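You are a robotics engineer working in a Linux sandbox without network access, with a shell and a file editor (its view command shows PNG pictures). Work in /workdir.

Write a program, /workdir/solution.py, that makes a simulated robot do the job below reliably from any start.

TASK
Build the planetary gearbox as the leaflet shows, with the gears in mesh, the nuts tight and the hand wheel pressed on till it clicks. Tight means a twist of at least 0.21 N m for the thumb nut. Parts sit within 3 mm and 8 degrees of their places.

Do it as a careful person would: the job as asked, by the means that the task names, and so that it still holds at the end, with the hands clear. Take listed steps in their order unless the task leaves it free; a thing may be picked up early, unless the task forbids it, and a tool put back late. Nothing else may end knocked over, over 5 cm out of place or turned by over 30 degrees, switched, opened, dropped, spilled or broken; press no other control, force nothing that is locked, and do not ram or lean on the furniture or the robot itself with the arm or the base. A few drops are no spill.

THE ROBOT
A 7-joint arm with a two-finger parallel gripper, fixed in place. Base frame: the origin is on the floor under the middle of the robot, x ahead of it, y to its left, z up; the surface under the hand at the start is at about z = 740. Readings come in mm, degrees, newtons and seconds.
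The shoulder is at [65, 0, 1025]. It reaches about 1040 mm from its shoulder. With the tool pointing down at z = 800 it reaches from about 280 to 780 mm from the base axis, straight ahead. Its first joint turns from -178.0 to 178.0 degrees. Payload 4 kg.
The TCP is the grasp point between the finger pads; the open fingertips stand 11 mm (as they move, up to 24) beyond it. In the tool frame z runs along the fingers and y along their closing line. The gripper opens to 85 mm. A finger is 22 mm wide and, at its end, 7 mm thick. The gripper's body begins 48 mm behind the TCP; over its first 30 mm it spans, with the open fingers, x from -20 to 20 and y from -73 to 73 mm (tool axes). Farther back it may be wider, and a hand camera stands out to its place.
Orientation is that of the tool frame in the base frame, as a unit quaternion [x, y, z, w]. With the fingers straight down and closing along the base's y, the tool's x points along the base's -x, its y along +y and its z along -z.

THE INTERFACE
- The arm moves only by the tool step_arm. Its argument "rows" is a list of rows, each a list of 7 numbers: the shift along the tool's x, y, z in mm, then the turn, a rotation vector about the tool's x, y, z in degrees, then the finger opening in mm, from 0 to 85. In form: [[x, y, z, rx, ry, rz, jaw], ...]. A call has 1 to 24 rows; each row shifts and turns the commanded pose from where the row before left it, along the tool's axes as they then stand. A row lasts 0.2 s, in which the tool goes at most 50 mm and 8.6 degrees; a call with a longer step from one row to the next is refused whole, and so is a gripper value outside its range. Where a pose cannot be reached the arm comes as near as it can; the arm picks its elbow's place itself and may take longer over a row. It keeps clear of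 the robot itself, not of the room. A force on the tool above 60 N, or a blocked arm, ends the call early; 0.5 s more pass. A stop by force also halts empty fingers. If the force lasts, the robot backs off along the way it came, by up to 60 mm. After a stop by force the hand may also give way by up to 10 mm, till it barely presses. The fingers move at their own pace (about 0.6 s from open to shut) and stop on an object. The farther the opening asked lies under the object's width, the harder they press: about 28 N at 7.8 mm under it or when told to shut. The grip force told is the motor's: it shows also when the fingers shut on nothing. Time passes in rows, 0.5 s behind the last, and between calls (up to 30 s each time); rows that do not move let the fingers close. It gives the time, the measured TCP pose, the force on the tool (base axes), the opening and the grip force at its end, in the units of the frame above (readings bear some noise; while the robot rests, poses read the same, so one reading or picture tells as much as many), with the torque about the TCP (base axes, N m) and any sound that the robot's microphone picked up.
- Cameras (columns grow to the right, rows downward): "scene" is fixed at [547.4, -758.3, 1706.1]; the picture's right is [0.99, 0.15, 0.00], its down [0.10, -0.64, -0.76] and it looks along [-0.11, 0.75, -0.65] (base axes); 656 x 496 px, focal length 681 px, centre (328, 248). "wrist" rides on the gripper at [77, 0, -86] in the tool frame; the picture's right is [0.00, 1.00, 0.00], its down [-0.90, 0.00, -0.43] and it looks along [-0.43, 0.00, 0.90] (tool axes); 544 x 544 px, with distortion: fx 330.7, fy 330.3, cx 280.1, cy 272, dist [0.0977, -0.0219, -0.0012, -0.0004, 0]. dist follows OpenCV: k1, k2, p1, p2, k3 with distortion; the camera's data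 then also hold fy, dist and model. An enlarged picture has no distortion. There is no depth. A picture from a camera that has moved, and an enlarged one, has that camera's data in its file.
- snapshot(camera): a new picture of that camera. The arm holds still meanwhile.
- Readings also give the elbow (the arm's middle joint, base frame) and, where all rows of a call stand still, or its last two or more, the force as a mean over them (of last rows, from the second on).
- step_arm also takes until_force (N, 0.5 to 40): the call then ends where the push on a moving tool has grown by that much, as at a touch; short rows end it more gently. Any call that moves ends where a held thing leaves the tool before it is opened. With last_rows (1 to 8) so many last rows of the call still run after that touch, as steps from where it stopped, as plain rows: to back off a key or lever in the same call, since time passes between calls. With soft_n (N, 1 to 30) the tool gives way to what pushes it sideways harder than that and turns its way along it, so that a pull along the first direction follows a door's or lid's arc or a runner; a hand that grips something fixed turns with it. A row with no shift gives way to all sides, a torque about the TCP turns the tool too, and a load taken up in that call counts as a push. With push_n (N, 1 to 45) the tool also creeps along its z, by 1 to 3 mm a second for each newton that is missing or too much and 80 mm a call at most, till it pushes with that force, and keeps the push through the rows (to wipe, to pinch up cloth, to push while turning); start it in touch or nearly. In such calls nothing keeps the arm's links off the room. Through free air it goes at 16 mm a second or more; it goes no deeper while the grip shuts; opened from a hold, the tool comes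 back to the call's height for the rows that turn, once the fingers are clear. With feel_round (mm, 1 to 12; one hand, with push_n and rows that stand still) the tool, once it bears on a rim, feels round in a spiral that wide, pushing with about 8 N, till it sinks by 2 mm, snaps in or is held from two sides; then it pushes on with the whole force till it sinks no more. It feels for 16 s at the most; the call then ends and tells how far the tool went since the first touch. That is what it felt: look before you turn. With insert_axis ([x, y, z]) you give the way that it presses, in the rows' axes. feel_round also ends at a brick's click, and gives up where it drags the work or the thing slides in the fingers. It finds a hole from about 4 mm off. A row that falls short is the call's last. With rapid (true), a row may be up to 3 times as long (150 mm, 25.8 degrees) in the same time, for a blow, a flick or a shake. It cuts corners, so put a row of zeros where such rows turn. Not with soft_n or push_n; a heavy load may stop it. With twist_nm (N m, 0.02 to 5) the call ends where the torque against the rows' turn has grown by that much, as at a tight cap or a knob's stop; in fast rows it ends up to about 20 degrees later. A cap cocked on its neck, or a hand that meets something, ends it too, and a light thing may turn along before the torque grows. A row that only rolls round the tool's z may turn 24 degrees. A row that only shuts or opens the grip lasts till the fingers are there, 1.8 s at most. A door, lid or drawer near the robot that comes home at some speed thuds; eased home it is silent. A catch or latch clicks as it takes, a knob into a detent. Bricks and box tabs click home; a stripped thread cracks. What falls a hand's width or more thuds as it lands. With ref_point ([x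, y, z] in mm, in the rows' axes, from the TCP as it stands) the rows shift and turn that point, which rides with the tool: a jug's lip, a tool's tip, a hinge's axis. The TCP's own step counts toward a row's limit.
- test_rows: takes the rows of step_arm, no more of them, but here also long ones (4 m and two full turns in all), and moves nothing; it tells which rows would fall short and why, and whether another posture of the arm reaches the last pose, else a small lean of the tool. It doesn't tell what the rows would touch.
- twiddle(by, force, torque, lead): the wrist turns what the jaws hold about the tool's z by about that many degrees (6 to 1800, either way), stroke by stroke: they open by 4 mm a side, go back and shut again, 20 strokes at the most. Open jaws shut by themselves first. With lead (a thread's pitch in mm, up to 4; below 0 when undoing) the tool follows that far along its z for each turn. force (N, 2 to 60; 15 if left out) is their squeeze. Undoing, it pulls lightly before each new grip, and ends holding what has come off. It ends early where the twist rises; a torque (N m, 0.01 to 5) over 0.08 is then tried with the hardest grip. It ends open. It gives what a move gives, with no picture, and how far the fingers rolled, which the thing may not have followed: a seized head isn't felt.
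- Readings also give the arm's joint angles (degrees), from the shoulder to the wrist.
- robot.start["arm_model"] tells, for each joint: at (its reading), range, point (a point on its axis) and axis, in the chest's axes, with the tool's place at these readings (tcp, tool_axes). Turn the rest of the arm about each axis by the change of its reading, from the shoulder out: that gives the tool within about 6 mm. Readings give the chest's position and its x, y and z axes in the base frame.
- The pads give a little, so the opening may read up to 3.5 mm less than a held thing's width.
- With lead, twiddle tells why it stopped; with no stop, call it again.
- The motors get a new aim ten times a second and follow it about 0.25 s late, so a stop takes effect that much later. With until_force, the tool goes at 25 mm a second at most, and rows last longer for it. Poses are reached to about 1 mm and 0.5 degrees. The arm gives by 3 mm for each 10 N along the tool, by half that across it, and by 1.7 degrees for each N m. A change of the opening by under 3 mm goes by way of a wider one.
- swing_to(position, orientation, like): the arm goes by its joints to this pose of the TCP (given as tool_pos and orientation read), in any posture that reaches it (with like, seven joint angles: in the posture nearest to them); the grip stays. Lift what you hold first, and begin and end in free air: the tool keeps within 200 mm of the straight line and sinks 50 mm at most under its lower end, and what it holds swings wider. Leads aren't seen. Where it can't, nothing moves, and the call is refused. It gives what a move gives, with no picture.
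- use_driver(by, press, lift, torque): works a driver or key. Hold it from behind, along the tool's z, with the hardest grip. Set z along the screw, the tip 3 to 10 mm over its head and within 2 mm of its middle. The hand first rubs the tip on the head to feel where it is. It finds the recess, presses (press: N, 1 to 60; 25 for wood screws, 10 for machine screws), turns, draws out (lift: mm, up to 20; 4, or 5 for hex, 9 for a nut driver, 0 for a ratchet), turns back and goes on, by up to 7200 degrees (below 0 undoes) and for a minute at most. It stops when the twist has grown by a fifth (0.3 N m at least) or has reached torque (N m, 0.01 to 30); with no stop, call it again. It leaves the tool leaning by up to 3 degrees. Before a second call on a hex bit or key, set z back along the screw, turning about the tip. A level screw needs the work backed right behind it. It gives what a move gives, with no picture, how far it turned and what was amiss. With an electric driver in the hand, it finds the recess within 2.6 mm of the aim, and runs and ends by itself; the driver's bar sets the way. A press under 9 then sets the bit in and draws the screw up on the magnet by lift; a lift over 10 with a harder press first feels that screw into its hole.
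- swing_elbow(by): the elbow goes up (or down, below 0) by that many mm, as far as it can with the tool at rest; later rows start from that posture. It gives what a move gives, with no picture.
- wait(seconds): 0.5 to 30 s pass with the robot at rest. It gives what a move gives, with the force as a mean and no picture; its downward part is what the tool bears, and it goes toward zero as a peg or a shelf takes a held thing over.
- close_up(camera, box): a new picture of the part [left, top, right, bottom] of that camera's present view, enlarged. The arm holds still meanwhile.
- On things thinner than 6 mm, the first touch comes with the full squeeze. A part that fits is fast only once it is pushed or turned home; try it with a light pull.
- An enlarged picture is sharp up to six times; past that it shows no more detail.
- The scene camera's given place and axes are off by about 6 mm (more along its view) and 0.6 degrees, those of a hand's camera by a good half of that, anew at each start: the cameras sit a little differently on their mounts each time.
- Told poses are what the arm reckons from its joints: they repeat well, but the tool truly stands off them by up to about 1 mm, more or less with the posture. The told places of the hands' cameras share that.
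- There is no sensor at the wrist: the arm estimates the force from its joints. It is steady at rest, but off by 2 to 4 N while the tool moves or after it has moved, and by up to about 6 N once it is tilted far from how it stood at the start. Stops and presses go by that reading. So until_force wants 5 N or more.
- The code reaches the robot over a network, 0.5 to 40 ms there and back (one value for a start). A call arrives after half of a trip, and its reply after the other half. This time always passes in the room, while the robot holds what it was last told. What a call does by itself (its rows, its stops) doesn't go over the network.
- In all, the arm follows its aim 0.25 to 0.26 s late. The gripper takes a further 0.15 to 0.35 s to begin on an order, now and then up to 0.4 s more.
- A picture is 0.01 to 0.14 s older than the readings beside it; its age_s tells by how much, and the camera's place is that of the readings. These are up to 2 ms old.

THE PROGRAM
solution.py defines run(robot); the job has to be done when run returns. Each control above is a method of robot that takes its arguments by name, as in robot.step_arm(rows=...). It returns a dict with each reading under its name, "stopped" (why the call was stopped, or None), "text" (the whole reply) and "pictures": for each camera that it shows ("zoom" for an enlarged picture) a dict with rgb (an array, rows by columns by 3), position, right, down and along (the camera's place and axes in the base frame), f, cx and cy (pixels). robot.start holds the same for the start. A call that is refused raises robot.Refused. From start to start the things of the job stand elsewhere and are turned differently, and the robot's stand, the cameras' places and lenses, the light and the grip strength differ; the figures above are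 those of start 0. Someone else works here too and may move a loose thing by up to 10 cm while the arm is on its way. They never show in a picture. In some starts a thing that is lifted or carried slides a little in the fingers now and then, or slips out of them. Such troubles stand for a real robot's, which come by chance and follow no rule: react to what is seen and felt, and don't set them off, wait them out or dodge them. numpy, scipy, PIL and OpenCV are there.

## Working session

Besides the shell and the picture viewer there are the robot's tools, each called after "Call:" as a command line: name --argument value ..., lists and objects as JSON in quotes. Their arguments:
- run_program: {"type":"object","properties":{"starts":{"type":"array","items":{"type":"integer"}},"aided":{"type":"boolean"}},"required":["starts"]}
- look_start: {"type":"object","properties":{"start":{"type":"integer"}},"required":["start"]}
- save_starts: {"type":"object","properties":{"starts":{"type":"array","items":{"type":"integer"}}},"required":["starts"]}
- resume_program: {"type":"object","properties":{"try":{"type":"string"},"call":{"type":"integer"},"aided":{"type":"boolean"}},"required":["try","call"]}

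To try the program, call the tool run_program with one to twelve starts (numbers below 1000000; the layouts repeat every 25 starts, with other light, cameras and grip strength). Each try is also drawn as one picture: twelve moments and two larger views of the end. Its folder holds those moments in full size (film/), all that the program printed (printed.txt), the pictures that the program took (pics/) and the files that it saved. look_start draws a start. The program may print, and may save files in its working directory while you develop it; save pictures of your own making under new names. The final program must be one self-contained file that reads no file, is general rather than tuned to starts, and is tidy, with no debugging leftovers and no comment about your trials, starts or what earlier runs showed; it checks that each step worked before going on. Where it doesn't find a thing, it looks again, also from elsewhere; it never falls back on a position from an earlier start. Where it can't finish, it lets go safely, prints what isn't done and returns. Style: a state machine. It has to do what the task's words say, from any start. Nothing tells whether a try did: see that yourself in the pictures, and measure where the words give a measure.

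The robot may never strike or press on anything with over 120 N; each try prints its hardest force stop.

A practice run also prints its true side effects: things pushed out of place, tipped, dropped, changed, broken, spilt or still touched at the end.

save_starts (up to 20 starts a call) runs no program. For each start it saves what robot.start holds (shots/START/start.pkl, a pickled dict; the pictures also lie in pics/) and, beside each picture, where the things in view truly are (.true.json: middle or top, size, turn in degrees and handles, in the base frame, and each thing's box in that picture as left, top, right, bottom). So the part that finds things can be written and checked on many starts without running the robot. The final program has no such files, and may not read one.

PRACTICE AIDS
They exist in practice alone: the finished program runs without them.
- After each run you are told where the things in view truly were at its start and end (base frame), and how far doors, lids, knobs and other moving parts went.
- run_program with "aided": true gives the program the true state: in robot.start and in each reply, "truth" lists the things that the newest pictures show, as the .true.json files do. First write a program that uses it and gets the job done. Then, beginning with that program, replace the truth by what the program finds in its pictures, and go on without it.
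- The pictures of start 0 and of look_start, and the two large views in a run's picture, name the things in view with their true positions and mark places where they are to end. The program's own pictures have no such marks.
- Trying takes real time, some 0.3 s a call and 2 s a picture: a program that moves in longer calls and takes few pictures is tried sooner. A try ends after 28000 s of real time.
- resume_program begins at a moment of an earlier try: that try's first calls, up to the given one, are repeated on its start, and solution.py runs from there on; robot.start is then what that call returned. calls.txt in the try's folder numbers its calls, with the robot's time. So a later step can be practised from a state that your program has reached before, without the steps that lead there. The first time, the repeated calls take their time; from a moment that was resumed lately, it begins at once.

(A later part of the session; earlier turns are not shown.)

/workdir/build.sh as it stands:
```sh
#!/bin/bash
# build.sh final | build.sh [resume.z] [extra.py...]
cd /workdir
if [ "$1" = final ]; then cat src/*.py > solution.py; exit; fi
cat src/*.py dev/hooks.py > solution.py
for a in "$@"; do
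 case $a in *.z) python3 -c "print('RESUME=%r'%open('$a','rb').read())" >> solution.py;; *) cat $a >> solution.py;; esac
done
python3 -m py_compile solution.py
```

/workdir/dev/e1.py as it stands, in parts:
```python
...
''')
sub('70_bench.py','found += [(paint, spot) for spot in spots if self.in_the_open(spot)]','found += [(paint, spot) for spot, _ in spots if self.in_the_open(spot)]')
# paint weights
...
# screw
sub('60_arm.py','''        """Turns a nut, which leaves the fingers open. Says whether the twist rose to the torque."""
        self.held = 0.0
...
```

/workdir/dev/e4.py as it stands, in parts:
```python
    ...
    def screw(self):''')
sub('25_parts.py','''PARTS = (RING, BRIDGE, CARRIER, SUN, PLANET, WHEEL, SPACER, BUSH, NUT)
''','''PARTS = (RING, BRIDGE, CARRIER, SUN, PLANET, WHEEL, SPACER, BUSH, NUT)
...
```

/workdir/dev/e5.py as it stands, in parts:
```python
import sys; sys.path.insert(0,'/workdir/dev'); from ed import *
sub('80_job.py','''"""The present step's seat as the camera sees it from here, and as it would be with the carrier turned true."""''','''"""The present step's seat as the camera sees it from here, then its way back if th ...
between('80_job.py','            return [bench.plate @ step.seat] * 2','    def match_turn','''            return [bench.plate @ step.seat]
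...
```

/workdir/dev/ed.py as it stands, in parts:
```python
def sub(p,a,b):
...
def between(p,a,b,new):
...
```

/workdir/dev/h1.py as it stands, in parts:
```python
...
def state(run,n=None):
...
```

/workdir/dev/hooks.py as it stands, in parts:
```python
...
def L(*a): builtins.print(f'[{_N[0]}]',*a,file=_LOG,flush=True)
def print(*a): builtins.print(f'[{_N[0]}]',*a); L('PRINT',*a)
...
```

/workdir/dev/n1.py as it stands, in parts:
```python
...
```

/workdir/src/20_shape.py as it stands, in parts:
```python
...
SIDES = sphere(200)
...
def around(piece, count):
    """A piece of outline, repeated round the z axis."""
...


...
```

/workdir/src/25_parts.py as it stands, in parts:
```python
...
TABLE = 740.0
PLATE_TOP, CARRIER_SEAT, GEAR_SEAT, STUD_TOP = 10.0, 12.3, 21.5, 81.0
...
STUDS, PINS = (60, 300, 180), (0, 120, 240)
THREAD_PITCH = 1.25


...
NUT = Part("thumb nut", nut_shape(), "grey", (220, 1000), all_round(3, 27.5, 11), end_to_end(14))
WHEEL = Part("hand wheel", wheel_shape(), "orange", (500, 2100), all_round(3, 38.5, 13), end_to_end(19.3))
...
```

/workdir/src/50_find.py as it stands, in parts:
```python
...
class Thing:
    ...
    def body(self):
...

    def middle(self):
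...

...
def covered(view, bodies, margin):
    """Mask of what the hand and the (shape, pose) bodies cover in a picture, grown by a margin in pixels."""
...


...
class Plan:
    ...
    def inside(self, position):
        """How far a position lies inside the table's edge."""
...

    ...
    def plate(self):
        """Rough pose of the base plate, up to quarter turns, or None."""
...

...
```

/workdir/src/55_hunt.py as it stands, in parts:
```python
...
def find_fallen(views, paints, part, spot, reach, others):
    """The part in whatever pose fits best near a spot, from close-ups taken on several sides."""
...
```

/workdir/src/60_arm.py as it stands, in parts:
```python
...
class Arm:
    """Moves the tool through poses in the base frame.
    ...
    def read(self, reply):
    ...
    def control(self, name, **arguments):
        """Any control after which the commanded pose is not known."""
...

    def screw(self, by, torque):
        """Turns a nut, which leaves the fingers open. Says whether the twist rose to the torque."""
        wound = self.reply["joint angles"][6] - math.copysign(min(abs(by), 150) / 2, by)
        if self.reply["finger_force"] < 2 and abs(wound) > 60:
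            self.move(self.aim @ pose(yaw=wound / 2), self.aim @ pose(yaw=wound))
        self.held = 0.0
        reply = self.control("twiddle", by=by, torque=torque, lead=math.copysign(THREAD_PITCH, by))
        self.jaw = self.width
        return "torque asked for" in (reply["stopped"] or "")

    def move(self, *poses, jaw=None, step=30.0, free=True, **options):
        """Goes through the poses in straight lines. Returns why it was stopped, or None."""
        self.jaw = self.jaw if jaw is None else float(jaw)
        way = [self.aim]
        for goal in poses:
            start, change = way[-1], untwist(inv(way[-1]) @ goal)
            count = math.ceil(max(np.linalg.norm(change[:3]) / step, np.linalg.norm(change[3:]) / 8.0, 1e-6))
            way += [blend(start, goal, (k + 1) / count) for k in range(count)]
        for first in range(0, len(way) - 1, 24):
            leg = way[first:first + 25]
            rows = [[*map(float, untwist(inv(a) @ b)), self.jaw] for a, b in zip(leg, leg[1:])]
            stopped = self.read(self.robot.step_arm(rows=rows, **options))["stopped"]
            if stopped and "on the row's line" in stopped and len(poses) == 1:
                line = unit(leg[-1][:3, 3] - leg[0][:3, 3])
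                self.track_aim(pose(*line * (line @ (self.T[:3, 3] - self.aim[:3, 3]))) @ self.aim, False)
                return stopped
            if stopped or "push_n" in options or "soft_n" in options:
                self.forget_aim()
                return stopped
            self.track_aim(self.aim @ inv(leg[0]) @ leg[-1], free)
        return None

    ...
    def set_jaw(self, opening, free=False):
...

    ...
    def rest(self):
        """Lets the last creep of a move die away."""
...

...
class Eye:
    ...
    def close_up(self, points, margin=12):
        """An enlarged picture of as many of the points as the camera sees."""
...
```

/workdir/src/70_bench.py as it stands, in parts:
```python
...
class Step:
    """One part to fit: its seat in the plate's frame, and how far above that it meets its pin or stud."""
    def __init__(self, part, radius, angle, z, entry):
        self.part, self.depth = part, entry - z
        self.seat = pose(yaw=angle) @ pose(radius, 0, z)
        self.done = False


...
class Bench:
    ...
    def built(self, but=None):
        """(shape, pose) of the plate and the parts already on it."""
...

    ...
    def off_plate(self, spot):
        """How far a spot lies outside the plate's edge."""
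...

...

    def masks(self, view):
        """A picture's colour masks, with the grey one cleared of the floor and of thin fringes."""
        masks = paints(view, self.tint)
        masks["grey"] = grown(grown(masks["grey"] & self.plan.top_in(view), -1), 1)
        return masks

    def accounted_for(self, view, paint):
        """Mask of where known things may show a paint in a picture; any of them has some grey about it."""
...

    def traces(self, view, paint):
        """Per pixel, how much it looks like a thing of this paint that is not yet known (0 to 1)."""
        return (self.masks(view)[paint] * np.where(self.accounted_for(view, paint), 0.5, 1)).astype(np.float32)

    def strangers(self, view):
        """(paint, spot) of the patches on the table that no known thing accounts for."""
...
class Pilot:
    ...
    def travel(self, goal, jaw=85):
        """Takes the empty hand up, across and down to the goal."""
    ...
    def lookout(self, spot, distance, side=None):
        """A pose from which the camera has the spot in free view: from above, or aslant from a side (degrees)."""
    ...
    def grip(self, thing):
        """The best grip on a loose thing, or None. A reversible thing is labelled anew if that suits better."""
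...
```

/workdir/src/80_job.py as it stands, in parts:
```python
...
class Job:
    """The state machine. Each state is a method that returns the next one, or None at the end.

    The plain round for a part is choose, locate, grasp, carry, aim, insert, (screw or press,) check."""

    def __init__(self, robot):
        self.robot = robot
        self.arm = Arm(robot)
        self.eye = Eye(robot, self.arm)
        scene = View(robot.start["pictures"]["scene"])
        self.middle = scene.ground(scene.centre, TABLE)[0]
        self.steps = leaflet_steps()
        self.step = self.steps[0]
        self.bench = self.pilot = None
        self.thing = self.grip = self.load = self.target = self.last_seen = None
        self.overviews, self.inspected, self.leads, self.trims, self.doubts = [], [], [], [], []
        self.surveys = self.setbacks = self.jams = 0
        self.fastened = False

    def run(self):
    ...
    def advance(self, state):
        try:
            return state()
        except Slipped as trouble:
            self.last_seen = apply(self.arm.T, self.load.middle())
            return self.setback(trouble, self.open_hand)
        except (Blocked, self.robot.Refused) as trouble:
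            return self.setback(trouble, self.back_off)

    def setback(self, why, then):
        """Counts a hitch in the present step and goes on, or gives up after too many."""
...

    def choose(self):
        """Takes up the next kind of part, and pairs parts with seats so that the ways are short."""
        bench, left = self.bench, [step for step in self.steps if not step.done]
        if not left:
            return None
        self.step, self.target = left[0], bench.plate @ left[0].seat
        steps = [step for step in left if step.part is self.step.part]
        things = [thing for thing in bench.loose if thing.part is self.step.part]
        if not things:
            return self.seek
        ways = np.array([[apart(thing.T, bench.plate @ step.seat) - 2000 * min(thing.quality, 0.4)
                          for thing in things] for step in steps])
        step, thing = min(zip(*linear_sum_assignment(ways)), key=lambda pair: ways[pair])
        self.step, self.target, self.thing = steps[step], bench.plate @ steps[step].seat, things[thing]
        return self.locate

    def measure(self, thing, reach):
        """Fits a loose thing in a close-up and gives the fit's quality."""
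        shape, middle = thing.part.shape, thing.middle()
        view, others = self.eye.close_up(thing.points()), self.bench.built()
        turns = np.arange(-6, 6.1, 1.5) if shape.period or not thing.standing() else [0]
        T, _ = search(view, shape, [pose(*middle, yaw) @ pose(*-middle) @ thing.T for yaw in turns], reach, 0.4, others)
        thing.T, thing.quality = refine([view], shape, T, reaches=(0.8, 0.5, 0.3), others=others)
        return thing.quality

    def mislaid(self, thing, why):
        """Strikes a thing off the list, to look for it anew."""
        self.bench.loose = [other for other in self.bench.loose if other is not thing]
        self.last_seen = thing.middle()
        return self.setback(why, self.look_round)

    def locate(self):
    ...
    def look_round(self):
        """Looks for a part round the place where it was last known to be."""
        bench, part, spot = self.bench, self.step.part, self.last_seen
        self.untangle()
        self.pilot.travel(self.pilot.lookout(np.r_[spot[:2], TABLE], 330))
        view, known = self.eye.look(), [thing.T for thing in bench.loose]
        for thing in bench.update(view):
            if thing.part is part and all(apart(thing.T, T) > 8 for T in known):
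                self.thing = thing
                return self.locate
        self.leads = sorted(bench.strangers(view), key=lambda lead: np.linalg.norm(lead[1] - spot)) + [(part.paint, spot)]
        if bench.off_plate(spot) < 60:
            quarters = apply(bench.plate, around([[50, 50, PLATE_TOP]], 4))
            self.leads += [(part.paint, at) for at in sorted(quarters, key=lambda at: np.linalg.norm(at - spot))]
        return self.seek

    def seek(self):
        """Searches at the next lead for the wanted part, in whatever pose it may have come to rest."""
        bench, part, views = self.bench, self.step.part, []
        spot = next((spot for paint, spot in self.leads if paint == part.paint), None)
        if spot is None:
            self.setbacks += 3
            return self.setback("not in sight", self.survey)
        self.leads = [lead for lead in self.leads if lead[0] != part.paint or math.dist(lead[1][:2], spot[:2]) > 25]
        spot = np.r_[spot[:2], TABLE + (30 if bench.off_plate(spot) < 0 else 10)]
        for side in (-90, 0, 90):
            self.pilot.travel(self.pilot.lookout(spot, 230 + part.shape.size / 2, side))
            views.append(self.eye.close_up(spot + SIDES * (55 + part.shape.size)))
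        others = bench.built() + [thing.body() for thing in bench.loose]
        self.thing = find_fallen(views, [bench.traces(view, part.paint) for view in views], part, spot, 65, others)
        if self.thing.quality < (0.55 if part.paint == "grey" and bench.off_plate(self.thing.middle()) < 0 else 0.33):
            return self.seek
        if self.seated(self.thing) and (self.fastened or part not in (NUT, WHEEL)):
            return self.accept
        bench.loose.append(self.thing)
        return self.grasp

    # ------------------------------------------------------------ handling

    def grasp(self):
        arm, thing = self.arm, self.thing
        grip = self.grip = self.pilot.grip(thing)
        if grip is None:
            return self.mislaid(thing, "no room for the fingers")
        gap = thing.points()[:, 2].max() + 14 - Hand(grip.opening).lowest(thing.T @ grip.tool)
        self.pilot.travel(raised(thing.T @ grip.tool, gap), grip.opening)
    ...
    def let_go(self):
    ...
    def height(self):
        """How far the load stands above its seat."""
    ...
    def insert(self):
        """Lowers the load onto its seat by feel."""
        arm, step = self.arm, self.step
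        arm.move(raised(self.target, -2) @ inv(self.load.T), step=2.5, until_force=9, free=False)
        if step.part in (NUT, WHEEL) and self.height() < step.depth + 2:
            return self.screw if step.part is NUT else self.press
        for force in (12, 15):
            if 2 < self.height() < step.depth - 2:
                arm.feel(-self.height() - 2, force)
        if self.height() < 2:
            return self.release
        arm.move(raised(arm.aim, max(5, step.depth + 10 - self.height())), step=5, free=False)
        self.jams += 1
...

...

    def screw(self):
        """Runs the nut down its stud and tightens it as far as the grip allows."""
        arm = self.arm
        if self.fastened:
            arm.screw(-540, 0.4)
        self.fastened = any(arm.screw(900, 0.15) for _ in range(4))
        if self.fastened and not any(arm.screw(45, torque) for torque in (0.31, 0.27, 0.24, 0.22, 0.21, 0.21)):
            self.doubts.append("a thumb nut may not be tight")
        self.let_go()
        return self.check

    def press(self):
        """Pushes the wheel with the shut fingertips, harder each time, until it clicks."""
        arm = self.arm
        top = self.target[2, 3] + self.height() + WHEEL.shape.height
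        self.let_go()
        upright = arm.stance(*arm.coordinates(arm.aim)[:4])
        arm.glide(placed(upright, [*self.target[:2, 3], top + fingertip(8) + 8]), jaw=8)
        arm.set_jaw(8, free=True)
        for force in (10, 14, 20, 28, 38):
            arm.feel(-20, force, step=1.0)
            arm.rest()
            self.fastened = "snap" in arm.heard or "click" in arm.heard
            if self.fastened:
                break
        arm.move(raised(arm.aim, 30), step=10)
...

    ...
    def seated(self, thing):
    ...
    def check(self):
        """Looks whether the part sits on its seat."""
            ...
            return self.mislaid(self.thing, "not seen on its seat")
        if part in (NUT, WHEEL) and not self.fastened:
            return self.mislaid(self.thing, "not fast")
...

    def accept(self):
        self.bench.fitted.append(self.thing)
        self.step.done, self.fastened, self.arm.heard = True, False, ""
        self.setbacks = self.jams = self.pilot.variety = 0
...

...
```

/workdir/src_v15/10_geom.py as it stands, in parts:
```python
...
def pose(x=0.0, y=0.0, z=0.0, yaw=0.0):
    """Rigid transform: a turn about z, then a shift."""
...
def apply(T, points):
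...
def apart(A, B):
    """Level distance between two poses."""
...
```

```bash
cd /workdir && grep -h twiddle runs/018_start1*/dev.log | sed -E 's/.*\] (stopped|the fingers|rolled)/\1/' | sed -E 's/[0-9.]+/N/g' | sort | uniq -c | sort -rn | cut -c1-400 | head -20; grep -h twiddle runs/018_start110/dev.log | head -12 | cut -c1-520
```

```text
      8 [N]   twiddle {'by': N, 'torque': N, 'lead': N} t=N [N, N, N] F [N, -N, -N] M [N, N, N] w N N q [N, N, N, N, -N, N, -N] mean force: [N, -N, -N] | fingers rolled: N | strokes: N
      8 [N]   twiddle {'by': N, 'torque': N, 'lead': N} t=N [N, N, N] F [-N, -N, -N] M [N, -N, N] w N N q [N, N, N, N, -N, N, -N] mean force: [-N, -N, -N] | fingers rolled: N | strokes: N
      8 [N]   twiddle {'by': N, 'torque': N, 'lead': N} t=N [N, N, N] F [-N, -N, -N] M [N, -N, -N] w N N q [N, N, N, N, -N, N, -N] mean force: [-N, -N, -N] | fingers rolled: N | strokes: N
      6 [N]   twiddle {'by': N, 'torque': N, 'lead': N} t=N [N, N, N] F [-N, N, N] M [-N, -N, -N] w N N q [N, N, N, N, -N, N, -N] mean force: [-N, N, N] | fingers rolled: N | strokes: N
      5 [N]   twiddle {'by': N, 'torque': N, 'lead': N} t=N [N, N, N] F [-N, N, N] M [-N, -N, N] w N N q [N, N, N, N, -N, N, -N] mean force: [-N, N, N] | fingers rolled: N | strokes: N
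      4 [N]   twiddle {'by': N, 'torque': N, 'lead': N} t=N [N, N, N] F [N, N, -N] M [-N, N, N] w N N q [N, N, N, N, -N, N, -N] mean force: [N, N, -N] | fingers rolled: N | strokes: N | stopped: the twist at the wrist rose to the torque asked for
      3 [N]   twiddle {'by': N, 'torque': N, 'lead': N} t=N [N, N, N] F [N, N, N] M [-N, N, -N] w N N q [N, N, N, N, -N, N, -N] mean force: [N, N, N] | fingers rolled: N | strokes: N
      3 [N]   twiddle {'by': N, 'torque': N, 'lead': N} t=N [N, N, N] F [N, N, -N] M [-N, -N, N] w N N q [N, N, N, N, -N, N, -N] mean force: [N, N, -N] | fingers rolled: N | strokes: N
      3 [N]   twiddle {'by': N, 'torque': N, 'lead': N} t=N [N, N, N] F [N, -N, -N] M [N, -N, -N] w N N q [N, N, N, N, -N, N, -N] mean force: [N, -N, -N] | fingers rolled: N | strokes: N
      3 [N]   twiddle {'by': N, 'torque': N, 'lead': N} t=N [N, N, N] F [-N, -N, N] M [N, -N, N] w N N q [N, N, -N, N, N, N, -N] mean force: [-N, -N, N] | fingers rolled: N | strokes: N | stopped: the twist at the wrist rose to the torque asked for
      3 [N]   twiddle {'by': N, 'torque': N, 'lead': N} t=N [N, N, N] F [-N, -N, -N] M [N, -N, N] w N N q [N, N, -N, N, N, N, -N] mean force: [-N, -N, -N] | fingers rolled: N | strokes: N | stopped: the twist at the wrist rose to the torque asked for
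      2 [N]   twiddle {'by': N, 'torque': N, 'lead': N} t=N [N, N, N] F [N, N, N] M [N, N, N] w N N q [N, N, -N, N, N, N, -N] mean force: [N, N, N] | fingers rolled: N | strokes: N | stopped: the twist at the wrist rose to the torque asked for
      2 [N]   twiddle {'by': N, 'torque': N, 'lead': N} t=N [N, N, N] F [N, -N, N] M [N, N, -N] w N N q [N, N, N, N, -N, N, -N] mean force: [N, -N, N] | fingers rolled: N | strokes: N
      2 [N]   twiddle {'by': N, 'torque': N, 'lead': N} t=N [N, N, N] F [-N, N, N] M [-N, -N, -N] w N N q [N, N, -N, N, N, N, -N] mean force: [-N, N, N] | fingers rolled: N | strokes: N | stopped: the twist at the wrist rose to the torque asked for
      2 [N]   twiddle {'by': N, 'torque': N, 'lead': N} t=N [N, N, N] F [-N, N, -N] M [-N, -N, N] w N N q [N, N, N, N, -N, N, -N] mean force: [-N, N, -N] | fingers rolled: N | strokes: N | stopped: the twist at the wrist rose to the torque asked for
      2 [N]   twiddle {'by': N, 'torque': N, 'lead': N} t=N [N, N, N] F [-N, N, -N] M [-N, -N, N] w N N q [N, N, N, N, -N, N, -N] mean force: [-N, N, -N] | fingers rolled: N | strokes: N
      2 [N]   twiddle {'by': N, 'torque': N, 'lead': N} t=N [N, N, N] F [-N, N, -N] M [-N, -N, -N] w N N q [N, N, N, N, -N, N, -N] mean force: [-N, N, -N] | fingers rolled: N | strokes: N
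      2 [N]   twiddle {'by': N, 'torque': N, 'lead': N} t=N [N, N, N] F [-N, -N, N] M [N, -N, N] w N N q [N, N, N, N, -N, N, -N] mean force: [-N, -N, N] | fingers rolled: N | strokes: N
      2 [N]   twiddle {'by': N, 'torque': N, 'lead': N} t=N [N, N, N] F [-N, -N, N] M [N, -N, -N] w N N q [N, N, N, N, -N, N, -N] mean force: [-N, -N, N] | fingers rolled: N | strokes: N | stopped: the twist at the wrist rose to the torque asked for
      2 [N]   twiddle {'by': N, 'torque': N, 'lead': N} t=N [N, N, N] F [-N, -N, N] M [-N, -N, -N] w N N q [N, N, -N, N, N, N, -N] mean force: [-N, -N, N] | fingers rolled: N | strokes: N | stopped: the twist at the wrist rose to the torque asked for
[521]   twiddle {'by': 900, 'torque': 0.15, 'lead': 1.25} t=950.2 [471.7, 329.1, 838.4] F [2.0, 0.0, -2.2] M [0.02, 0.04, 0.11] w 41.6 0.1 q [59, 45, 36, 87, -31, 58, -149] mean force: [2.12, -0.05, -1.66] | fingers rolled: 900.0 | strokes: 6
[524]   twiddle {'by': 900, 'torque': 0.15, 'lead': 1.25} t=1019.6 [471.5, 328.9, 836.8] F [2.6, -0.1, 0.4] M [-0.02, 0.38, 0.25] w 42.8 0.0 q [52, 43, 24, 87, -21, 55, -112] mean force: [2.49, -0.01, -0.04] | fingers rolled: 900.0 | strokes: 6
[526]   twiddle {'by': 900, 'torque': 0.15, 'lead': 1.25} t=1055.9 [471.6, 328.7, 836.1] F [1.0, 2.6, -2.1] M [-0.27, 0.27, 0.03] w 42.4 0.2 q [45, 42, 12, 86, -11, 53, -74] mean force: [0.88, 1.96, -2.21] | fingers rolled: 376.0 | strokes: 4 | stopped: the twist at the wrist rose to the torque asked for
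[528]   twiddle {'by': 45, 'torque': 0.31, 'lead': 1.25} t=1067.2 [471.7, 328.7, 834.2] F [0.2, -1.0, -2.2] M [0.14, 0.02, 0.19] w 41.6 0.1 q [37, 42, -1, 86, 0, 52, -32] mean force: [-0.18, -0.95, -2.02] | fingers rolled: 45.0 | strokes: 1
[529]   twiddle {'by': 45, 'torque': 0.27, 'lead': 1.25} t=1082.0 [472.0, 328.1, 834.2] F [1.8, 0.4, -1.1] M [0.07, 0.32, 0.08] w 42.0 0.0 q [45, 42, 12, 86, -12, 53, -72] mean force: [1.72, 0.64, -0.87] | fingers rolled: 45.0 | strokes: 2
[531]   twiddle {'by': 45, 'torque': 0.24, 'lead': 1.25} t=1099.0 [471.5, 328.8, 834.5] F [0.5, 1.2, -0.5] M [-0.07, 0.02, 0.18] w 42.4 0.1 q [37, 42, -1, 86, -1, 53, -33] mean force: [0.54, 0.74, -0.55] | fingers rolled: 45.0 | strokes: 2
[532]   twiddle {'by': 45, 'torque': 0.22, 'lead': 1.25} t=1110.8 [471.3, 328.9, 834.6] F [1.6, -0.6, 0.1] M [0.12, 0.16, 0.0] w 41.6 0.1 q [38, 42, 1, 86, -2, 52, -37] mean force: [1.59, -0.3, 0.03] | fingers rolled: 2.0 | strokes: 2 | stopped: the twist at the wrist rose to the torque asked for
[557]   twiddle {'by': 900, 'torque': 0.15, 'lead': 1.25} t=1209.0 [594.1, 362.1, 839.0] F [2.1, -1.2, -2.4] M [0.38, 0.2, 0.1] w 42.4 0.0 q [36, 55, 6, 56, -7, 68, -50] mean force: [2.16, -1.14, -2.37] | fingers rolled: 900.0 | strokes: 6
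[559]   twiddle {'by': 900, 'torque': 0.15, 'lead': 1.25} t=1276.0 [594.7, 361.0, 836.6] F [1.9, 0.5, -1.1] M [-0.01, 0.33, 0.08] w 41.6 0.0 q [41, 55, 17, 59, -16, 66, -100] mean force: [1.64, 0.88, -0.66] | fingers rolled: 900.0 | strokes: 6
[561]   twiddle {'by': 900, 'torque': 0.15, 'lead': 1.25} t=1312.0 [593.8, 362.2, 835.7] F [0.9, 0.8, -1.4] M [-0.07, 0.16, 0.1] w 41.6 0.1 q [38, 55, 9, 58, -9, 66, -67] mean force: [0.74, 0.7, -1.64] | fingers rolled: 356.0 | strokes: 4 | stopped: the twist at the wrist rose to the torque asked for
[563]   twiddle {'by': 45, 'torque': 0.31, 'lead': 1.25} t=1322.1 [594.3, 361.5, 835.5] F [0.7, -0.4, -2.6] M [0.07, -0.01, 0.01] w 41.6 0.1 q [33, 55, -1, 58, 0, 65, -27] mean force: [0.3, -0.35, -2.5] | fingers rolled: 45.0 | strokes: 1
[564]   twiddle {'by': 45, 'torque': 0.27, 'lead': 1.25} t=1329.3 [594.5, 361.4, 835.2] F [0.9, -0.4, -1.9] M [0.09, 0.21, 0.07] w 42.0 0.1 q [38, 55, 10, 58, -9, 66, -68] mean force: [0.42, -0.33, -1.25] | fingers rolled: 45.0 | strokes: 1
```

```bash
cd /workdir && cp -r src src_v18
python3 - <<'E'
import re,glob
# finger force per start
for d in sorted(glob.glob('runs/01[3-8]_start*')):
    try: s=open(d+'/dev.log').read()
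    except: continue
    f=[float(m) for m in re.findall(r' w 2[67]\.\d (\d+\.\d) q',s)]
    f=[x for x in f if x>8]
    if f: print(d[5:],round(sorted(f)[len(f)//2],1),end='; ')
E
echo; grep -h -B3 "STATE press" runs/018_start1*/dev.log | grep offset; python3 dev/n1.py 018 | cut -c1-250 | head -50
```

```text
013_start29 28.0; 013_start30 19.0; 013_start32 31.0; 013_start33 20.4; 013_start34 35.5; 013_start35 39.9; 013_start51 29.3; 013_start52 31.6; 013_start53 35.0; 014_start30 19.0; 014_start34 34.3; 014_start35 37.4; 014_start51 28.6; 015_start55 39.5; 015_start58 30.4; 015_start59 38.7; 015_start60 35.7; 015_start61 21.5; 015_start76 33.3; 015_start77 25.3; 015_start78 17.8; 018_start100 38.5; 018_start101 19.2; 018_start102 22.0; 018_start103 33.0; 018_start104 37.0; 018_start105 37.2; 018_start106 39.8; 018_start107 29.7; 018_start108 37.2; 018_start109 35.7; 018_start110 17.8; 018_start111 35.0; 
[496]    offset [-0.23  0.29 -0.27] aim [-0.14  0.3   1.73]
[514]    offset [-0.54 -0.27 -0.31] aim [-0.49 -0.27  1.69]
[531]    offset [-0.5  -0.36 -0.04] aim [-0.42 -0.28  1.95]
[514]    offset [-1.1  -0.07  0.04] aim [-0.95  0.03  2.03]
[563]    offset [-0.57  0.49  0.11] aim [-0.43  0.49  2.11]
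[505]    offset [-0.35  0.02 -0.15] aim [-0.27 -0.    1.85]
[494]    offset [-0.96 -0.41 -0.05] aim [-0.91 -0.36  1.94]
[525]    offset [-0.67  0.44  0.05] aim [-0.63  0.52  2.05]
[535]    offset [-0.11 -0.51  0.04] aim [-0.02 -0.56  2.03]
[619]    offset [-0.11 -0.2  -0.16] aim [ 0.05 -0.24  1.83]
[544]    offset [-0.    0.04 -0.01] aim [ 0.08 -0.02  1.99]
100 36.2 h8.1 end2.3 dxy1.0 T0.31 | h8.0 end2.8 dxy0.7 T0.31 | h7.9 end1.4 dxy0.6 T0.31 17 [('planet gear', 164, 399, 0.35), ('planet gear', 102, 446, 0.38), ('sun gear', -79, 690, 0.39), ('planet gear', 111, 782, 0.31)]
101 19.9 h7.3 end1.0 dxy0.8 T0.24 | h14.2 end13.4 dxy3.9 T0.15 | h2.8 end0.5 dxy0.5 T0.24 19 [('planet gear', 212, 469, 0.47), ('thumb nut', 704, 210, 0.35), ('thumb nut', 679, 333, 0.38)]
102 22.0 h8.0 end-1.4 dxy0.7 T0.31 | h7.7 end-1.0 dxy0.7 T0.31 | h8.0 end-1.1 dxy0.2 T0.27 17 [('planet gear', 128, 396, 0.31), ('planet gear', -29, 713, 0.31), ('planet gear', -107, 651, 0.25), ('sun gear', 246, 846, 0.49), ('spacer', 394, 594, 0.44
103 32.8 h8.1 end3.6 dxy1.2 T0.31 | h7.8 end2.5 dxy1.3 T0.31 | h7.8 end3.3 dxy0.1 T0.31 18 [('sun gear', 90, 705, 0.35), ('planet gear', 17, 615, 0.39), ('planet gear', 312, 869, 0.37), ('planet gear', 213, 667, 0.4), ('planet bush', 95, 718, 0.41)]
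104 38.2 h8.2 end-1.3 dxy0.7 T0.31 | h8.3 end1.1 dxy0.4 T0.31 | h7.9 end-2.7 dxy0.9 T0.31 17 [('planet gear', 88, 445, 0.46), ('planet gear', 84, 660, 0.41), ('planet gear', 118, 577, 0.49)]
105 37.7 h7.6 end1.3 dxy1.0 T0.31 | h7.9 end2.6 dxy0.7 T0.31 | h7.4 end-1.7 dxy0.6 T0.24 17 [('sun gear', -2, 573, 0.48), ('planet gear', 145, 865, 0.42), ('planet gear', 59, 745, 0.47), ('planet gear', 55, 651, 0.46)]
106 39.8 h8.0 end2.3 dxy0.9 T0.31 | h7.4 end-1.1 dxy0.2 T0.31 | h7.7 end2.7 dxy0.4 T0.31 17 [('planet gear', 209, 372, 0.36), ('planet gear', 177, 481, 0.47), ('sun gear', 14, 760, 0.47), ('planet gear', -43, 621, 0.49)]
107 29.4 h8.0 end3.0 dxy0.6 T0.31 | h8.0 end4.0 dxy0.4 T0.31 | h8.3 end2.2 dxy0.8 T0.31 17 [('planet gear', 233, 334, 0.43), ('planet gear', 64, 670, 0.44), ('sun gear', 250, 598, 0.41), ('planet gear', 242, 811, 0.4)]
108 37.8 h8.0 end2.7 dxy1.0 T0.31 | h8.0 end2.6 dxy1.4 T0.31 | h8.0 end0.5 dxy0.4 T0.31 17 [('planet gear', 401, 258, 0.44), ('planet gear', 129, 719, 0.41), ('planet gear', -7, 658, 0.47), ('spacer', 722, 182, 0.49)]
109 38.7 h8.1 end3.6 dxy0.1 T0.31 | h8.0 end1.3 dxy0.8 T0.31 | h8.0 end1.2 dxy0.6 T0.31 17 [('planet gear', 49, 506, 0.43), ('planet gear', 135, 697, 0.44), ('planet gear', 48, 608, 0.45), ('sun gear', 221, 777, 0.46)]
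110 18.2 h7.3 end1.8 dxy0.8 T0.22 | h6.9 end1.6 dxy1.6 T0.24 | h7.8 end-1.7 dxy0.9 T0.31 19 [('planet bush', 569, 171, 0.32), ('planet gear', 253, 502, 0.49), ('planet gear', 229, 357, 0.45), ('planet gear', 416, 787, 0.35), ('thumb nut', 500, 545, 0
111 33.7 h8.1 end2.4 dxy0.6 T0.31 | h7.8 end-0.1 dxy0.9 T0.31 | h8.1 end1.4 dxy0.5 T0.31 18 [('planet gear', 122, 624, 0.44), ('planet gear', 63, 586, 0.49), ('sun gear', 205, 692, 0.45), ('thumb nut', 617, 129, 0.39)]
```

```bash
cd /workdir && python3 - <<'E'
import sys; sys.path.insert(0,'dev')
from ed import *
sub('25_parts.py','THREAD_PITCH = 1.25\n','THREAD_PITCH, TIGHT = 1.25, 0.21\n')
sub('60_arm.py','''    def screw(self, by, torque):
        """Turns a nut, which leaves the fingers open. Says whether the twist rose to the torque."""
        wound = self.reply["joint angles"][6] - math.copysign(min(abs(by), 150) / 2, by)
        if self.reply["finger_force"] < 2 and abs(wound) > 60:
            self.move(self.aim @ pose(yaw=wound / 2), self.aim @ pose(yaw=wound))
        self.held = 0.0
''','''    def unwind(self, before):
        """Rolls the open fingers until the wrist has room for a turn by so many degrees."""
        wound = self.reply["joint angles"][6] - math.copysign(min(abs(before), 150) / 2, before)
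        if self.reply["finger_force"] < 2 and abs(wound) > 60:
            self.move(self.aim @ pose(yaw=wound / 2), self.aim @ pose(yaw=wound))

    def screw(self, by, torque):
        """Turns a nut, which leaves the fingers open. Says whether the twist rose to the torque."""
        self.unwind(by)
        self.held = 0.0
''')
sub('60_arm.py','''    def move(self, *poses,''','''    def wring(self, width, torque, pace):
        """One stroke on a seated nut with the hardest grip, until the twist reaches the torque or the pads slide.

        Gives the twist at the end. The torque reading drifts, so that is taken as its fall when the fingers open."""
        self.unwind(48)
        self.set_jaw(0)
        rows = [[0, 0, 0, 0, 0, pace, 0]] * round(48 / pace)
        twisted = self.control("step_arm", rows=rows, twist_nm=torque)["torque"]
        self.move(self.aim, jaw=width + 9, free=False)
        return float(np.subtract(self.reply["torque"], twisted) @ self.T[:3, 2])

    def move(self, *poses,''')
sub('70_bench.py','        self.done = False\n','        self.fastened = self.done = False\n')
sub('70_bench.py','''    def masks(self, view):''','''    def nooks(self, paint, spot):
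        """Leads that cover the plate, where a dropped part is easily overlooked; the nearest to a spot first."""
        quarters = apply(self.plate, around([[50, 50, PLATE_TOP]], 4))
        return [(paint, at) for at in sorted(quarters, key=lambda at: np.linalg.norm(at - spot))]

    def masks(self, view):''')
sub('70_bench.py','''        return (self.masks(view)[paint] * np.where(self.accounted_for(view, paint), 0.5, 1)).astype(np.float32)
''','''        mask = self.masks(view)[paint] & ~covered(view, self.boards, 0)
        return (mask * np.where(self.accounted_for(view, paint), 0.5, 1)).astype(np.float32)
''')
J='80_job.py'
sub(J,'''        self.surveys = self.setbacks = self.jams = 0
        self.fastened = False
''','''        self.surveys = self.setbacks = self.jams = 0
''')
sub(J,'''(screw or press,) check."""''','''release, check, accept.
    A nut has screw and tighten in place of release, and the hand wheel has press."""''')
sub(J,'except (Blocked, self.robot.Refused) as trouble:','except (Blocked, self.robot.Refused, ValueError, cv2.error) as trouble:')
between(J,'    def choose(self):','    def measure(self','''    def open_steps(self):
        """The steps that are left for the present kind of part."""
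        return [step for step in self.steps if step.part is self.step.part and not step.done]

    def stock(self):
        """The loose things for those steps; of a surplus, the least certain are left out."""
        things = [thing for thing in self.bench.loose if thing.part is self.step.part]
        return sorted(things, key=lambda thing: -thing.quality)[:len(self.open_steps())]

    def take_up(self, step):
        self.step, self.target = step, self.bench.plate @ step.seat

    def choose(self):
        """Takes up the next kind of part, and pairs parts with seats so that the ways are short."""
        if all(step.done for step in self.steps):
            return None
        if self.step.done or self.target is None:
            self.take_up(next(step for step in self.steps if not step.done))
        steps, things = self.open_steps(), self.stock()
        if not things:
            self.leads += self.bench.nooks(self.step.part.paint, self.target[:3, 3])
            return self.seek
        ways = np.array([[apart(thing.T, self.bench.plate @ step.seat) - 2000 * min(thing.quality, 0.4)
                          for thing in things] for step in steps])
        step, thing = min(zip(*linear_sum_assignment(ways)), key=lambda pair: ways[pair])
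        self.take_up(steps[step])
        self.thing = things[thing]
        return self.locate

''')
sub(J,'''        return self.setback(why, self.look_round)
''','''        return self.setback(why, self.survey if self.setbacks == 7 else self.look_round)
''')
between(J,'        self.leads = sorted(bench.strangers(view)','    def seek(self):','''        self.leads = sorted(bench.strangers(view), key=lambda lead: np.linalg.norm(lead[1] - spot))
        self.leads.append((part.paint, spot))
        if bench.off_plate(spot) < 60:
            self.leads += bench.nooks(part.paint, spot)
        return self.seek

''')
between(J,'    def seek(self):','    # ------------------------------------------------------------ handling','''    def seek(self):
        """Searches at the next lead for the wanted part, in whatever pose it may have come to rest."""
        bench, part, views = self.bench, self.step.part, []
        spot = next((spot for paint, spot in self.leads if paint == part.paint), None)
        if spot is None and len(self.stock()) == len(self.open_steps()):
            return self.choose
        if spot is None:
            self.setbacks += 3
            return self.setback("not in sight", self.survey)
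        self.leads = [lead for lead in self.leads if lead[0] != part.paint or math.dist(lead[1][:2], spot[:2]) > 25]
        spot = np.r_[spot[:2], TABLE + (30 if bench.off_plate(spot) < 0 else 10)]
        for side in (-90, 0, 90):
            self.pilot.travel(self.pilot.lookout(spot, 230 + part.shape.size / 2, side))
            views.append(self.eye.close_up(spot + SIDES * (55 + part.shape.size)))
        others = bench.built() + [thing.body() for thing in bench.loose]
        thing = find_fallen(views, [bench.traces(view, part.paint) for view in views], part, spot, 65, others)
        if not bench.credible(thing):
            return self.seek
        self.thing = thing
        self.take_up(min(self.open_steps(), key=lambda step: apart(bench.plate @ step.seat, thing.T)))
        if self.seated(thing) and (self.step.fastened or part not in (NUT, WHEEL)):
            return self.accept
        bench.loose.append(thing)
        return self.grasp

''')
sub('70_bench.py','''    def nooks(self''','''    def credible(self, thing):
        """Whether a fallen thing's fit is to be believed. Grey tells little, and least on the grey plate."""
        needed = 0.33 if thing.part.paint != "grey" else 0.48 if self.off_plate(thing.middle()) > 0 else 0.55
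        return thing.quality > needed and self.plan.inside(thing.middle()) > 0

    def nooks(self''')
sub(J,'''        if step.part in (NUT, WHEEL) and self.height() < step.depth + 2:
            return self.screw if step.part is NUT else self.press
''','''        if step.part is NUT and self.height() < step.depth - 3.5:
            return self.screw
        if step.part is WHEEL and self.height() < step.depth + 2:
            return self.press
''')
between(J,'    def screw(self):','    def press(self):','''    def screw(self):
        """Runs the nut down its stud; one that went tight before without seating is first backed off."""
        if self.step.fastened:
            self.arm.screw(-540, 2.5 * TIGHT)
            self.step.fastened = False
        if any(self.arm.screw(900, 0.15) for _ in range(4)):
            return self.tighten
        self.let_go()
        return self.check

    def tighten(self):
        """Wrings the nut, more briskly each time, until the twists felt leave no doubt that it is tight."""
        twists = []
        for pace in (3, 4, 6, 8, 12, 16, 24, 24, 24, 24):
            twists.append(self.arm.wring(self.grip.width, 1.5 * TIGHT, pace))
            felt = np.mean(twists[-6:])
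            if felt > TIGHT + 0.09 / math.sqrt(len(twists)):
                break
        self.step.fastened = felt > 0.6 * TIGHT
        if self.step.fastened and felt < TIGHT:
            self.doubts.append("a thumb nut may not be tight")
        self.let_go()
        return self.check

''')
sub(J,'''            self.fastened = "snap" in arm.heard or "click" in arm.heard
            if self.fastened:''','''            self.step.fastened = "snap" in arm.heard or "click" in arm.heard
            if self.step.fastened:''')
sub(J,'and not self.fastened:','and not self.step.fastened:')
sub(J,'self.step.done, self.fastened, self.arm.heard = True, False, ""','self.step.done, self.arm.heard = True, ""')
E
grep -n "self.fastened" src/*.py; sed -n '/def insert/,/def release/p' src/80_job.py; ls runs/018_start106/*screw.z runs/018_start110/*screw.z
```

```text
src/70_bench.py:12:        self.fastened = self.done = False
    def insert(self):
        """Lowers the load onto its seat by feel."""
        arm, step = self.arm, self.step
        arm.move(raised(self.target, -2) @ inv(self.load.T), step=2.5, until_force=9, free=False)
        if step.part is NUT and self.height() < step.depth - 3.5:
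            return self.screw
        if step.part is WHEEL and self.height() < step.depth + 2:
            return self.press
        for force in (12, 15):
            if 2 < self.height() < step.depth - 2:
                arm.feel(-self.height() - 2, force)
        if self.height() < 2:
            return self.release
        arm.move(raised(arm.aim, max(5, step.depth + 10 - self.height())), step=5, free=False)
        self.jams += 1
        return self.setback("stuck above its seat", self.carry if self.jams % 2 else self.set_down)

    def release(self):
runs/018_start106/s0412_screw.z
runs/018_start106/s0443_screw.z
runs/018_start106/s0474_screw.z
runs/018_start110/s0520_screw.z
runs/018_start110/s0556_screw.z
runs/018_start110/s0589_screw.z
```

```bash
cd /workdir && cat >> dev/hooks.py <<'E'
Step.fastened=False
_wr=Arm.wring
def _w(self,*a):
    t=_wr(self,*a); L('   WRING',a,f'{t:.3f}'); return t
Arm.wring=_w
E
cat > dev/x7.py <<'E'
def _yaw(job):
    s=job.robot.snapshot(camera='wrist'); return [t['yaw'] for t in s['truth'] if t['name']=='thumb nut' and math.dist(t['centre'][:2],job.arm.T[:2,3])<8]
_w2=Arm.wring
def _w3(self,*a):
    y=_yaw(_J[0]); t=_w2(self,*a); L('X',y,_yaw(_J[0]),round(t,3)); return t
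Arm.wring=_w3
STOP=lambda job,state: state.__name__=='choose'
E
./build.sh runs/018_start110/s0520_screw.z dev/x7.py
```

```text
(no output)
```

Call:
resume_program --try "018_start110" --call 520 --aided true

```text
start 110: the program ran to its end; ended at 1403 s after 262 calls; force stops 0; side effects: none; picture: runs/022_start110/film.png
truly, at the start (base frame, mm): planet carrier middle [315.0, 419.0, 759.0], turned -30.0 degrees; ring gear middle [446.0, 601.0, 748.0], turned -81.0 degrees; sun gear middle [193.0, 639.0, 773.0], turned -177.0 degrees; bearing bridge middle [730.0, 222.0, 744.0], turned 50.0 degrees; planet gear middle [228.0, 359.0, 755.0], turned 5.0 degrees; planet bush middle [389.0, 213.0, 755.0], turned 109.0 degrees; spacer middle [659.0, 70.0, 750.0], turned 111.0 degrees; planet gear middle [252.0, 503.0, 755.0], turned 110.0 degrees; planet bush middle [888.0, 323.0, 755.0], turned -9.0 degrees; spacer middle [578.0, 67.0, 750.0], turned -132.0 degrees; planet gear middle [416.0, 788.0, 755.0], turned 114.0 degrees; planet bush middle [565.0, 180.0, 755.0], turned -42.0 degrees; spacer middle [797.0, 108.0, 750.0], turned -53.0 degrees; thumb nut middle [636.0, 121.0, 747.0], turned -137.0 degrees; thumb nut middle [766.0, 50.0, 747.0], turned -45.0 degrees; thumb nut middle [511.0, 146.0, 747.0], turned -42.0 degrees
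truly, at the end (base frame, mm): ring gear middle [520.0, 391.0, 769.0], turned -165.0 degrees; bearing bridge middle [542.0, 377.0, 802.0], turned 75.0 degrees; spacer middle [471.0, 329.0, 787.0], turned -179.0 degrees; planet gear middle [548.0, 407.0, 776.0], turned 77.0 degrees; thumb nut middle [636.0, 121.0, 747.0], turned -137.0 degrees; thumb nut middle [766.0, 50.0, 747.0], turned -45.0 degrees; thumb nut middle [471.0, 330.0, 813.0], turned -78.0 degrees; hand wheel middle [708.0, 38.0, 749.0], turned -137.0 degrees
[588] thumb nut: not fast
[666] thumb nut: not fast
[749] thumb nut: not fast
```

```bash
cd /workdir; grep -E "^\[[0-9]+\] X" runs/022_start110/dev.log | tr '\n' ';' | cut -c1-1500; echo; awk -F'[][]' '$2>=527 && $2<=550' runs/022_start110/dev.log | cut -c1-230
```

```text
[533] X [-59.0] [-66.0] -0.129;[538] X [-66.0] [-70.0] -0.13;[543] X [-70.0] [-72.0] 0.098;[549] X [-72.0] [-73.0] 0.028;[554] X [-73.0] [-73.0] 0.026;[560] X [-73.0] [-73.0] 0.009;[565] X [-73.0] [-74.0] 0.23;[571] X [-74.0] [-74.0] 0.112;[576] X [-74.0] [-74.0] 0.037;[582] X [-74.0] [-74.0] 0.113;[613] X [-75.0] [-75.0] 0.04;[618] X [-75.0] [-75.0] 0.03;[623] X [-75.0] [-75.0] -0.04;[628] X [-75.0] [-75.0] -0.07;[633] X [-75.0] [-76.0] -0.1;[639] X [-76.0] [-76.0] -0.031;[644] X [-76.0] [-76.0] 0.099;[650] X [-76.0] [-76.0] -0.001;[655] X [-76.0] [-76.0] -0.169;[660] X [-76.0] [-76.0] 0.091;[693] X [-76.0] [-77.0] -0.03;[699] X [-77.0] [-77.0] -0.031;[704] X [-77.0] [-77.0] -0.002;[710] X [-77.0] [-78.0] 0.038;[715] X [-78.0] [-78.0] 0.079;[721] X [-78.0] [-78.0] -0.02;[726] X [-78.0] [-78.0] 0.091;[732] X [-78.0] [-78.0] -0.108;[737] X [-78.0] [-78.0] 0.147;[743] X [-78.0] [-78.0] 0.12;

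[527]   twiddle {'by': 900, 'torque': 0.15, 'lead': 1.25} t=1057.3 [471.1, 328.8, 835.6] F [0.0, 1.3, -1.8] M [0.09, 0.06, 0.02] w 42.4 0.1 q [45, 42, 12, 87, -12, 52, -73] mean force: [0.08, 1.29, -1.91] | fingers rolled: 376.0 |
[527] STATE tighten (15, 'thumb nut') real 148
[529]   mv14  t=1060.7 [471.2, 328.9, 835.3] F [1.6, 0.8, -1.3] M [0.04, 0.3, 0.15] w 42.4 0.1 q [30, 43, -14, 86, 10, 52, 7] 
[530]   mv2  t=1062.0 [471.3, 328.9, 835.4] F [2.2, -0.4, -2.0] M [0.23, 0.38, 0.11] w 27.6 20.2 q [30, 43, -14, 86, 10, 52, 7] mean force: [1.82, 0.04, -1.71]
[531]   mv16 {'twist_nm': 0.315} t=1063.8 [471.2, 328.8, 835.3] F [0.6, -0.8, -1.9] M [0.18, 0.08, -0.12] w 27.2 19.8 q [32, 42, -10, 87, 7, 51, -6] stopped in row 6: the torque grew by the amount asked; the commanded pose is now 
[532]   mv1  t=1064.9 [471.2, 328.8, 835.4] F [0.5, -0.6, -0.7] M [0.17, 0.11, 0.01] w 36.4 0.0 q [32, 42, -10, 87, 7, 51, -6] mean force: [0.56, -0.66, -1.29]
[532]    WRING (27.5, 0.315, 3) -0.129
[533] X [-59.0] [-66.0] -0.129
[535]   mv2  t=1066.3 [471.2, 328.8, 835.4] F [0.1, -1.0, -1.4] M [0.26, 0.05, -0.01] w 27.2 19.9 q [32, 42, -10, 87, 7, 51, -6] mean force: [-0.03, -0.74, -0.76]
[536]   mv12 {'twist_nm': 0.315} t=1067.2 [470.9, 328.7, 835.3] F [0.4, -0.2, -1.1] M [0.17, 0.29, -0.02] w 26.8 19.2 q [33, 42, -9, 87, 7, 51, -8] stopped in row 3: the torque grew by the amount asked; the commanded pose is now t
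[537]   mv1  t=1068.4 [471.0, 328.7, 835.4] F [1.2, 0.7, -2.0] M [0.04, 0.25, 0.11] w 36.4 0.0 q [33, 42, -9, 87, 7, 51, -8] mean force: [0.75, 0.57, -1.69]
[537]    WRING (27.5, 0.315, 4) -0.130
[538] X [-66.0] [-70.0] -0.13
[540]   mv2  t=1069.7 [471.0, 328.7, 835.4] F [2.0, 1.0, -1.9] M [0.0, 0.33, 0.12] w 26.8 20.0 q [33, 42, -9, 87, 7, 51, -8] mean force: [1.08, 1.15, -1.6]
[541]   mv8 {'twist_nm': 0.315} t=1072.2 [471.5, 328.7, 835.3] F [1.2, -0.6, -0.6] M [0.13, 0.16, 0.14] w 28.0 19.5 q [40, 41, 4, 87, -4, 51, -47] 
[542]   mv1  t=1073.4 [471.4, 328.7, 835.3] F [0.6, -1.2, -0.4] M [0.31, 0.08, 0.04] w 36.0 0.0 q [40, 41, 4, 87, -4, 51, -47] mean force: [0.97, -0.29, -0.91]
[542]    WRING (27.5, 0.315, 6) 0.098
[543] X [-70.0] [-72.0] 0.098
[545]   mv10  t=1075.9 [471.2, 329.2, 835.4] F [2.1, 0.3, -1.8] M [0.04, 0.23, 0.11] w 36.0 0.1 q [29, 43, -15, 87, 12, 52, 11] 
[546]   mv2  t=1077.2 [471.3, 329.2, 835.4] F [0.7, -0.7, -2.2] M [0.27, 0.06, 0.15] w 27.2 20.2 q [29, 43, -15, 87, 12, 52, 11] mean force: [1.41, -0.67, -1.92]
[547]   mv6 {'twist_nm': 0.315} t=1079.4 [470.9, 328.7, 835.3] F [2.8, 0.1, -2.5] M [0.11, 0.48, 0.08] w 27.6 19.6 q [37, 41, -2, 87, 1, 51, -28] 
[548]   mv1  t=1080.8 [470.9, 328.7, 835.3] F [2.3, 0.4, -0.9] M [0.07, 0.36, 0.05] w 36.8 0.0 q [37, 41, -2, 87, 1, 51, -28] mean force: [2.47, -0.18, -1.92]
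[548]    WRING (27.5, 0.315, 8) 0.028
[549] X [-72.0] [-73.0] 0.028
```

```bash
cd /workdir
python3 - <<'E'
import sys; sys.path.insert(0,'dev')
from ed import *
between('60_arm.py','    def unwind(self','    def move(self, *poses,','''    def unwind(self, before):
        """Rolls the open fingers until the wrist has room for a turn by so many degrees."""
        wound = self.reply["joint angles"][6] - math.copysign(min(abs(before), 150) / 2, before)
        if self.reply["finger_force"] < 2 and abs(wound) > 60:
            self.move(self.aim @ pose(yaw=wound / 2), self.aim @ pose(yaw=wound))

    def screw(self, by, torque):
        """Turns a nut, which leaves the fingers open. Says whether the twist rose to the torque."""
        self.unwind(by)
        self.held = 0.0
        reply = self.control("twiddle", by=by, torque=torque, lead=math.copysign(THREAD_PITCH, by))
        self.jaw = self.width
        return "torque asked for" in (reply["stopped"] or "")

    def wring(self, width):
        """Turns a seated nut a little farther with the hardest grip, and gives the twist that this took.

        The torque reading drifts, so the twist is taken as its fall when the fingers open."""
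        self.set_jaw(0)
        self.move(self.aim @ pose(yaw=7.9), free=False)
        twisted = self.reply["torque"]
        self.move(self.aim, jaw=width + 5, free=False)
        return float(np.subtract(self.reply["torque"], twisted) @ self.T[:3, 2])

''')
J='80_job.py'
between(J,'    def tighten(self):','    def press(self):','''    def tighten(self):
        """Wrings the nut until the twists felt leave no doubt that it is tight, or the pads only slide."""
        twists = [0.0, 0.0]
        self.arm.unwind(150)
        while np.mean(twists[-3:]) < TIGHT + 0.07 and len(twists) < 20:
            twists.append(self.arm.wring(self.grip.width))
        felt = max(np.mean(twists[-3:]), np.mean(twists[-12:]))
        if felt < TIGHT / 2:
            return self.setback("still turns freely", self.screw)
        if felt < TIGHT:
            self.doubts.append(f"a thumb nut took only {felt:.2f} N m")
        self.step.fastened = True
        self.let_go()
        return self.check

''')
E
./build.sh runs/018_start110/s0520_screw.z dev/x7.py
```

```text
(no output)
```

Call:
resume_program --try "018_start110" --call 520 --aided true

```text
start 110: the program ran to its end; ended at 1278 s after 288 calls; force stops 0; side effects: none; picture: runs/023_start110/film.png
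truly, at the start (base frame, mm): planet carrier middle [315.0, 419.0, 759.0], turned -30.0 degrees; ring gear middle [446.0, 601.0, 748.0], turned -81.0 degrees; sun gear middle [193.0, 639.0, 773.0], turned -177.0 degrees; bearing bridge middle [730.0, 222.0, 744.0], turned 50.0 degrees; planet gear middle [228.0, 359.0, 755.0], turned 5.0 degrees; planet bush middle [389.0, 213.0, 755.0], turned 109.0 degrees; spacer middle [659.0, 70.0, 750.0], turned 111.0 degrees; planet gear middle [252.0, 503.0, 755.0], turned 110.0 degrees; planet bush middle [888.0, 323.0, 755.0], turned -9.0 degrees; spacer middle [578.0, 67.0, 750.0], turned -132.0 degrees; planet gear middle [416.0, 788.0, 755.0], turned 114.0 degrees; planet bush middle [565.0, 180.0, 755.0], turned -42.0 degrees; spacer middle [797.0, 108.0, 750.0], turned -53.0 degrees; thumb nut middle [636.0, 121.0, 747.0], turned -137.0 degrees; thumb nut middle [766.0, 50.0, 747.0], turned -45.0 degrees; thumb nut middle [511.0, 146.0, 747.0], turned -42.0 degrees
truly, at the end (base frame, mm): planet carrier middle [529.0, 388.0, 771.0], turned -45.0 degrees; ring gear middle [520.0, 391.0, 769.0], turned -165.0 degrees; sun gear middle [523.0, 382.0, 795.0], turned 120.0 degrees; bearing bridge middle [542.0, 377.0, 802.0], turned 75.0 degrees; planet gear middle [533.0, 347.0, 776.0], turned 15.0 degrees; planet bush middle [488.0, 391.0, 776.0], turned 92.0 degrees; planet gear middle [488.0, 391.0, 776.0], turned 45.0 degrees; planet bush middle [548.0, 407.0, 776.0], turned -5.0 degrees; spacer middle [471.0, 329.0, 787.0], turned -179.0 degrees; planet gear middle [548.0, 407.0, 776.0], turned 77.0 degrees; planet bush middle [533.0, 347.0, 776.0], turned 22.0 degrees; spacer middle [595.0, 363.0, 787.0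], turned 5.0 degrees; thumb nut middle [636.0, 121.0, 747.0], turned -137.0 degrees; thumb nut middle [766.0, 50.0, 747.0], turned -45.0 degrees; thumb nut middle [471.0, 330.0, 813.0], turned -77.0 degrees; hand wheel middle [708.0, 38.0, 749.0], turned -137.0 degrees
[618] thumb nut: still turns freely
[710] thumb nut: still turns freely
```

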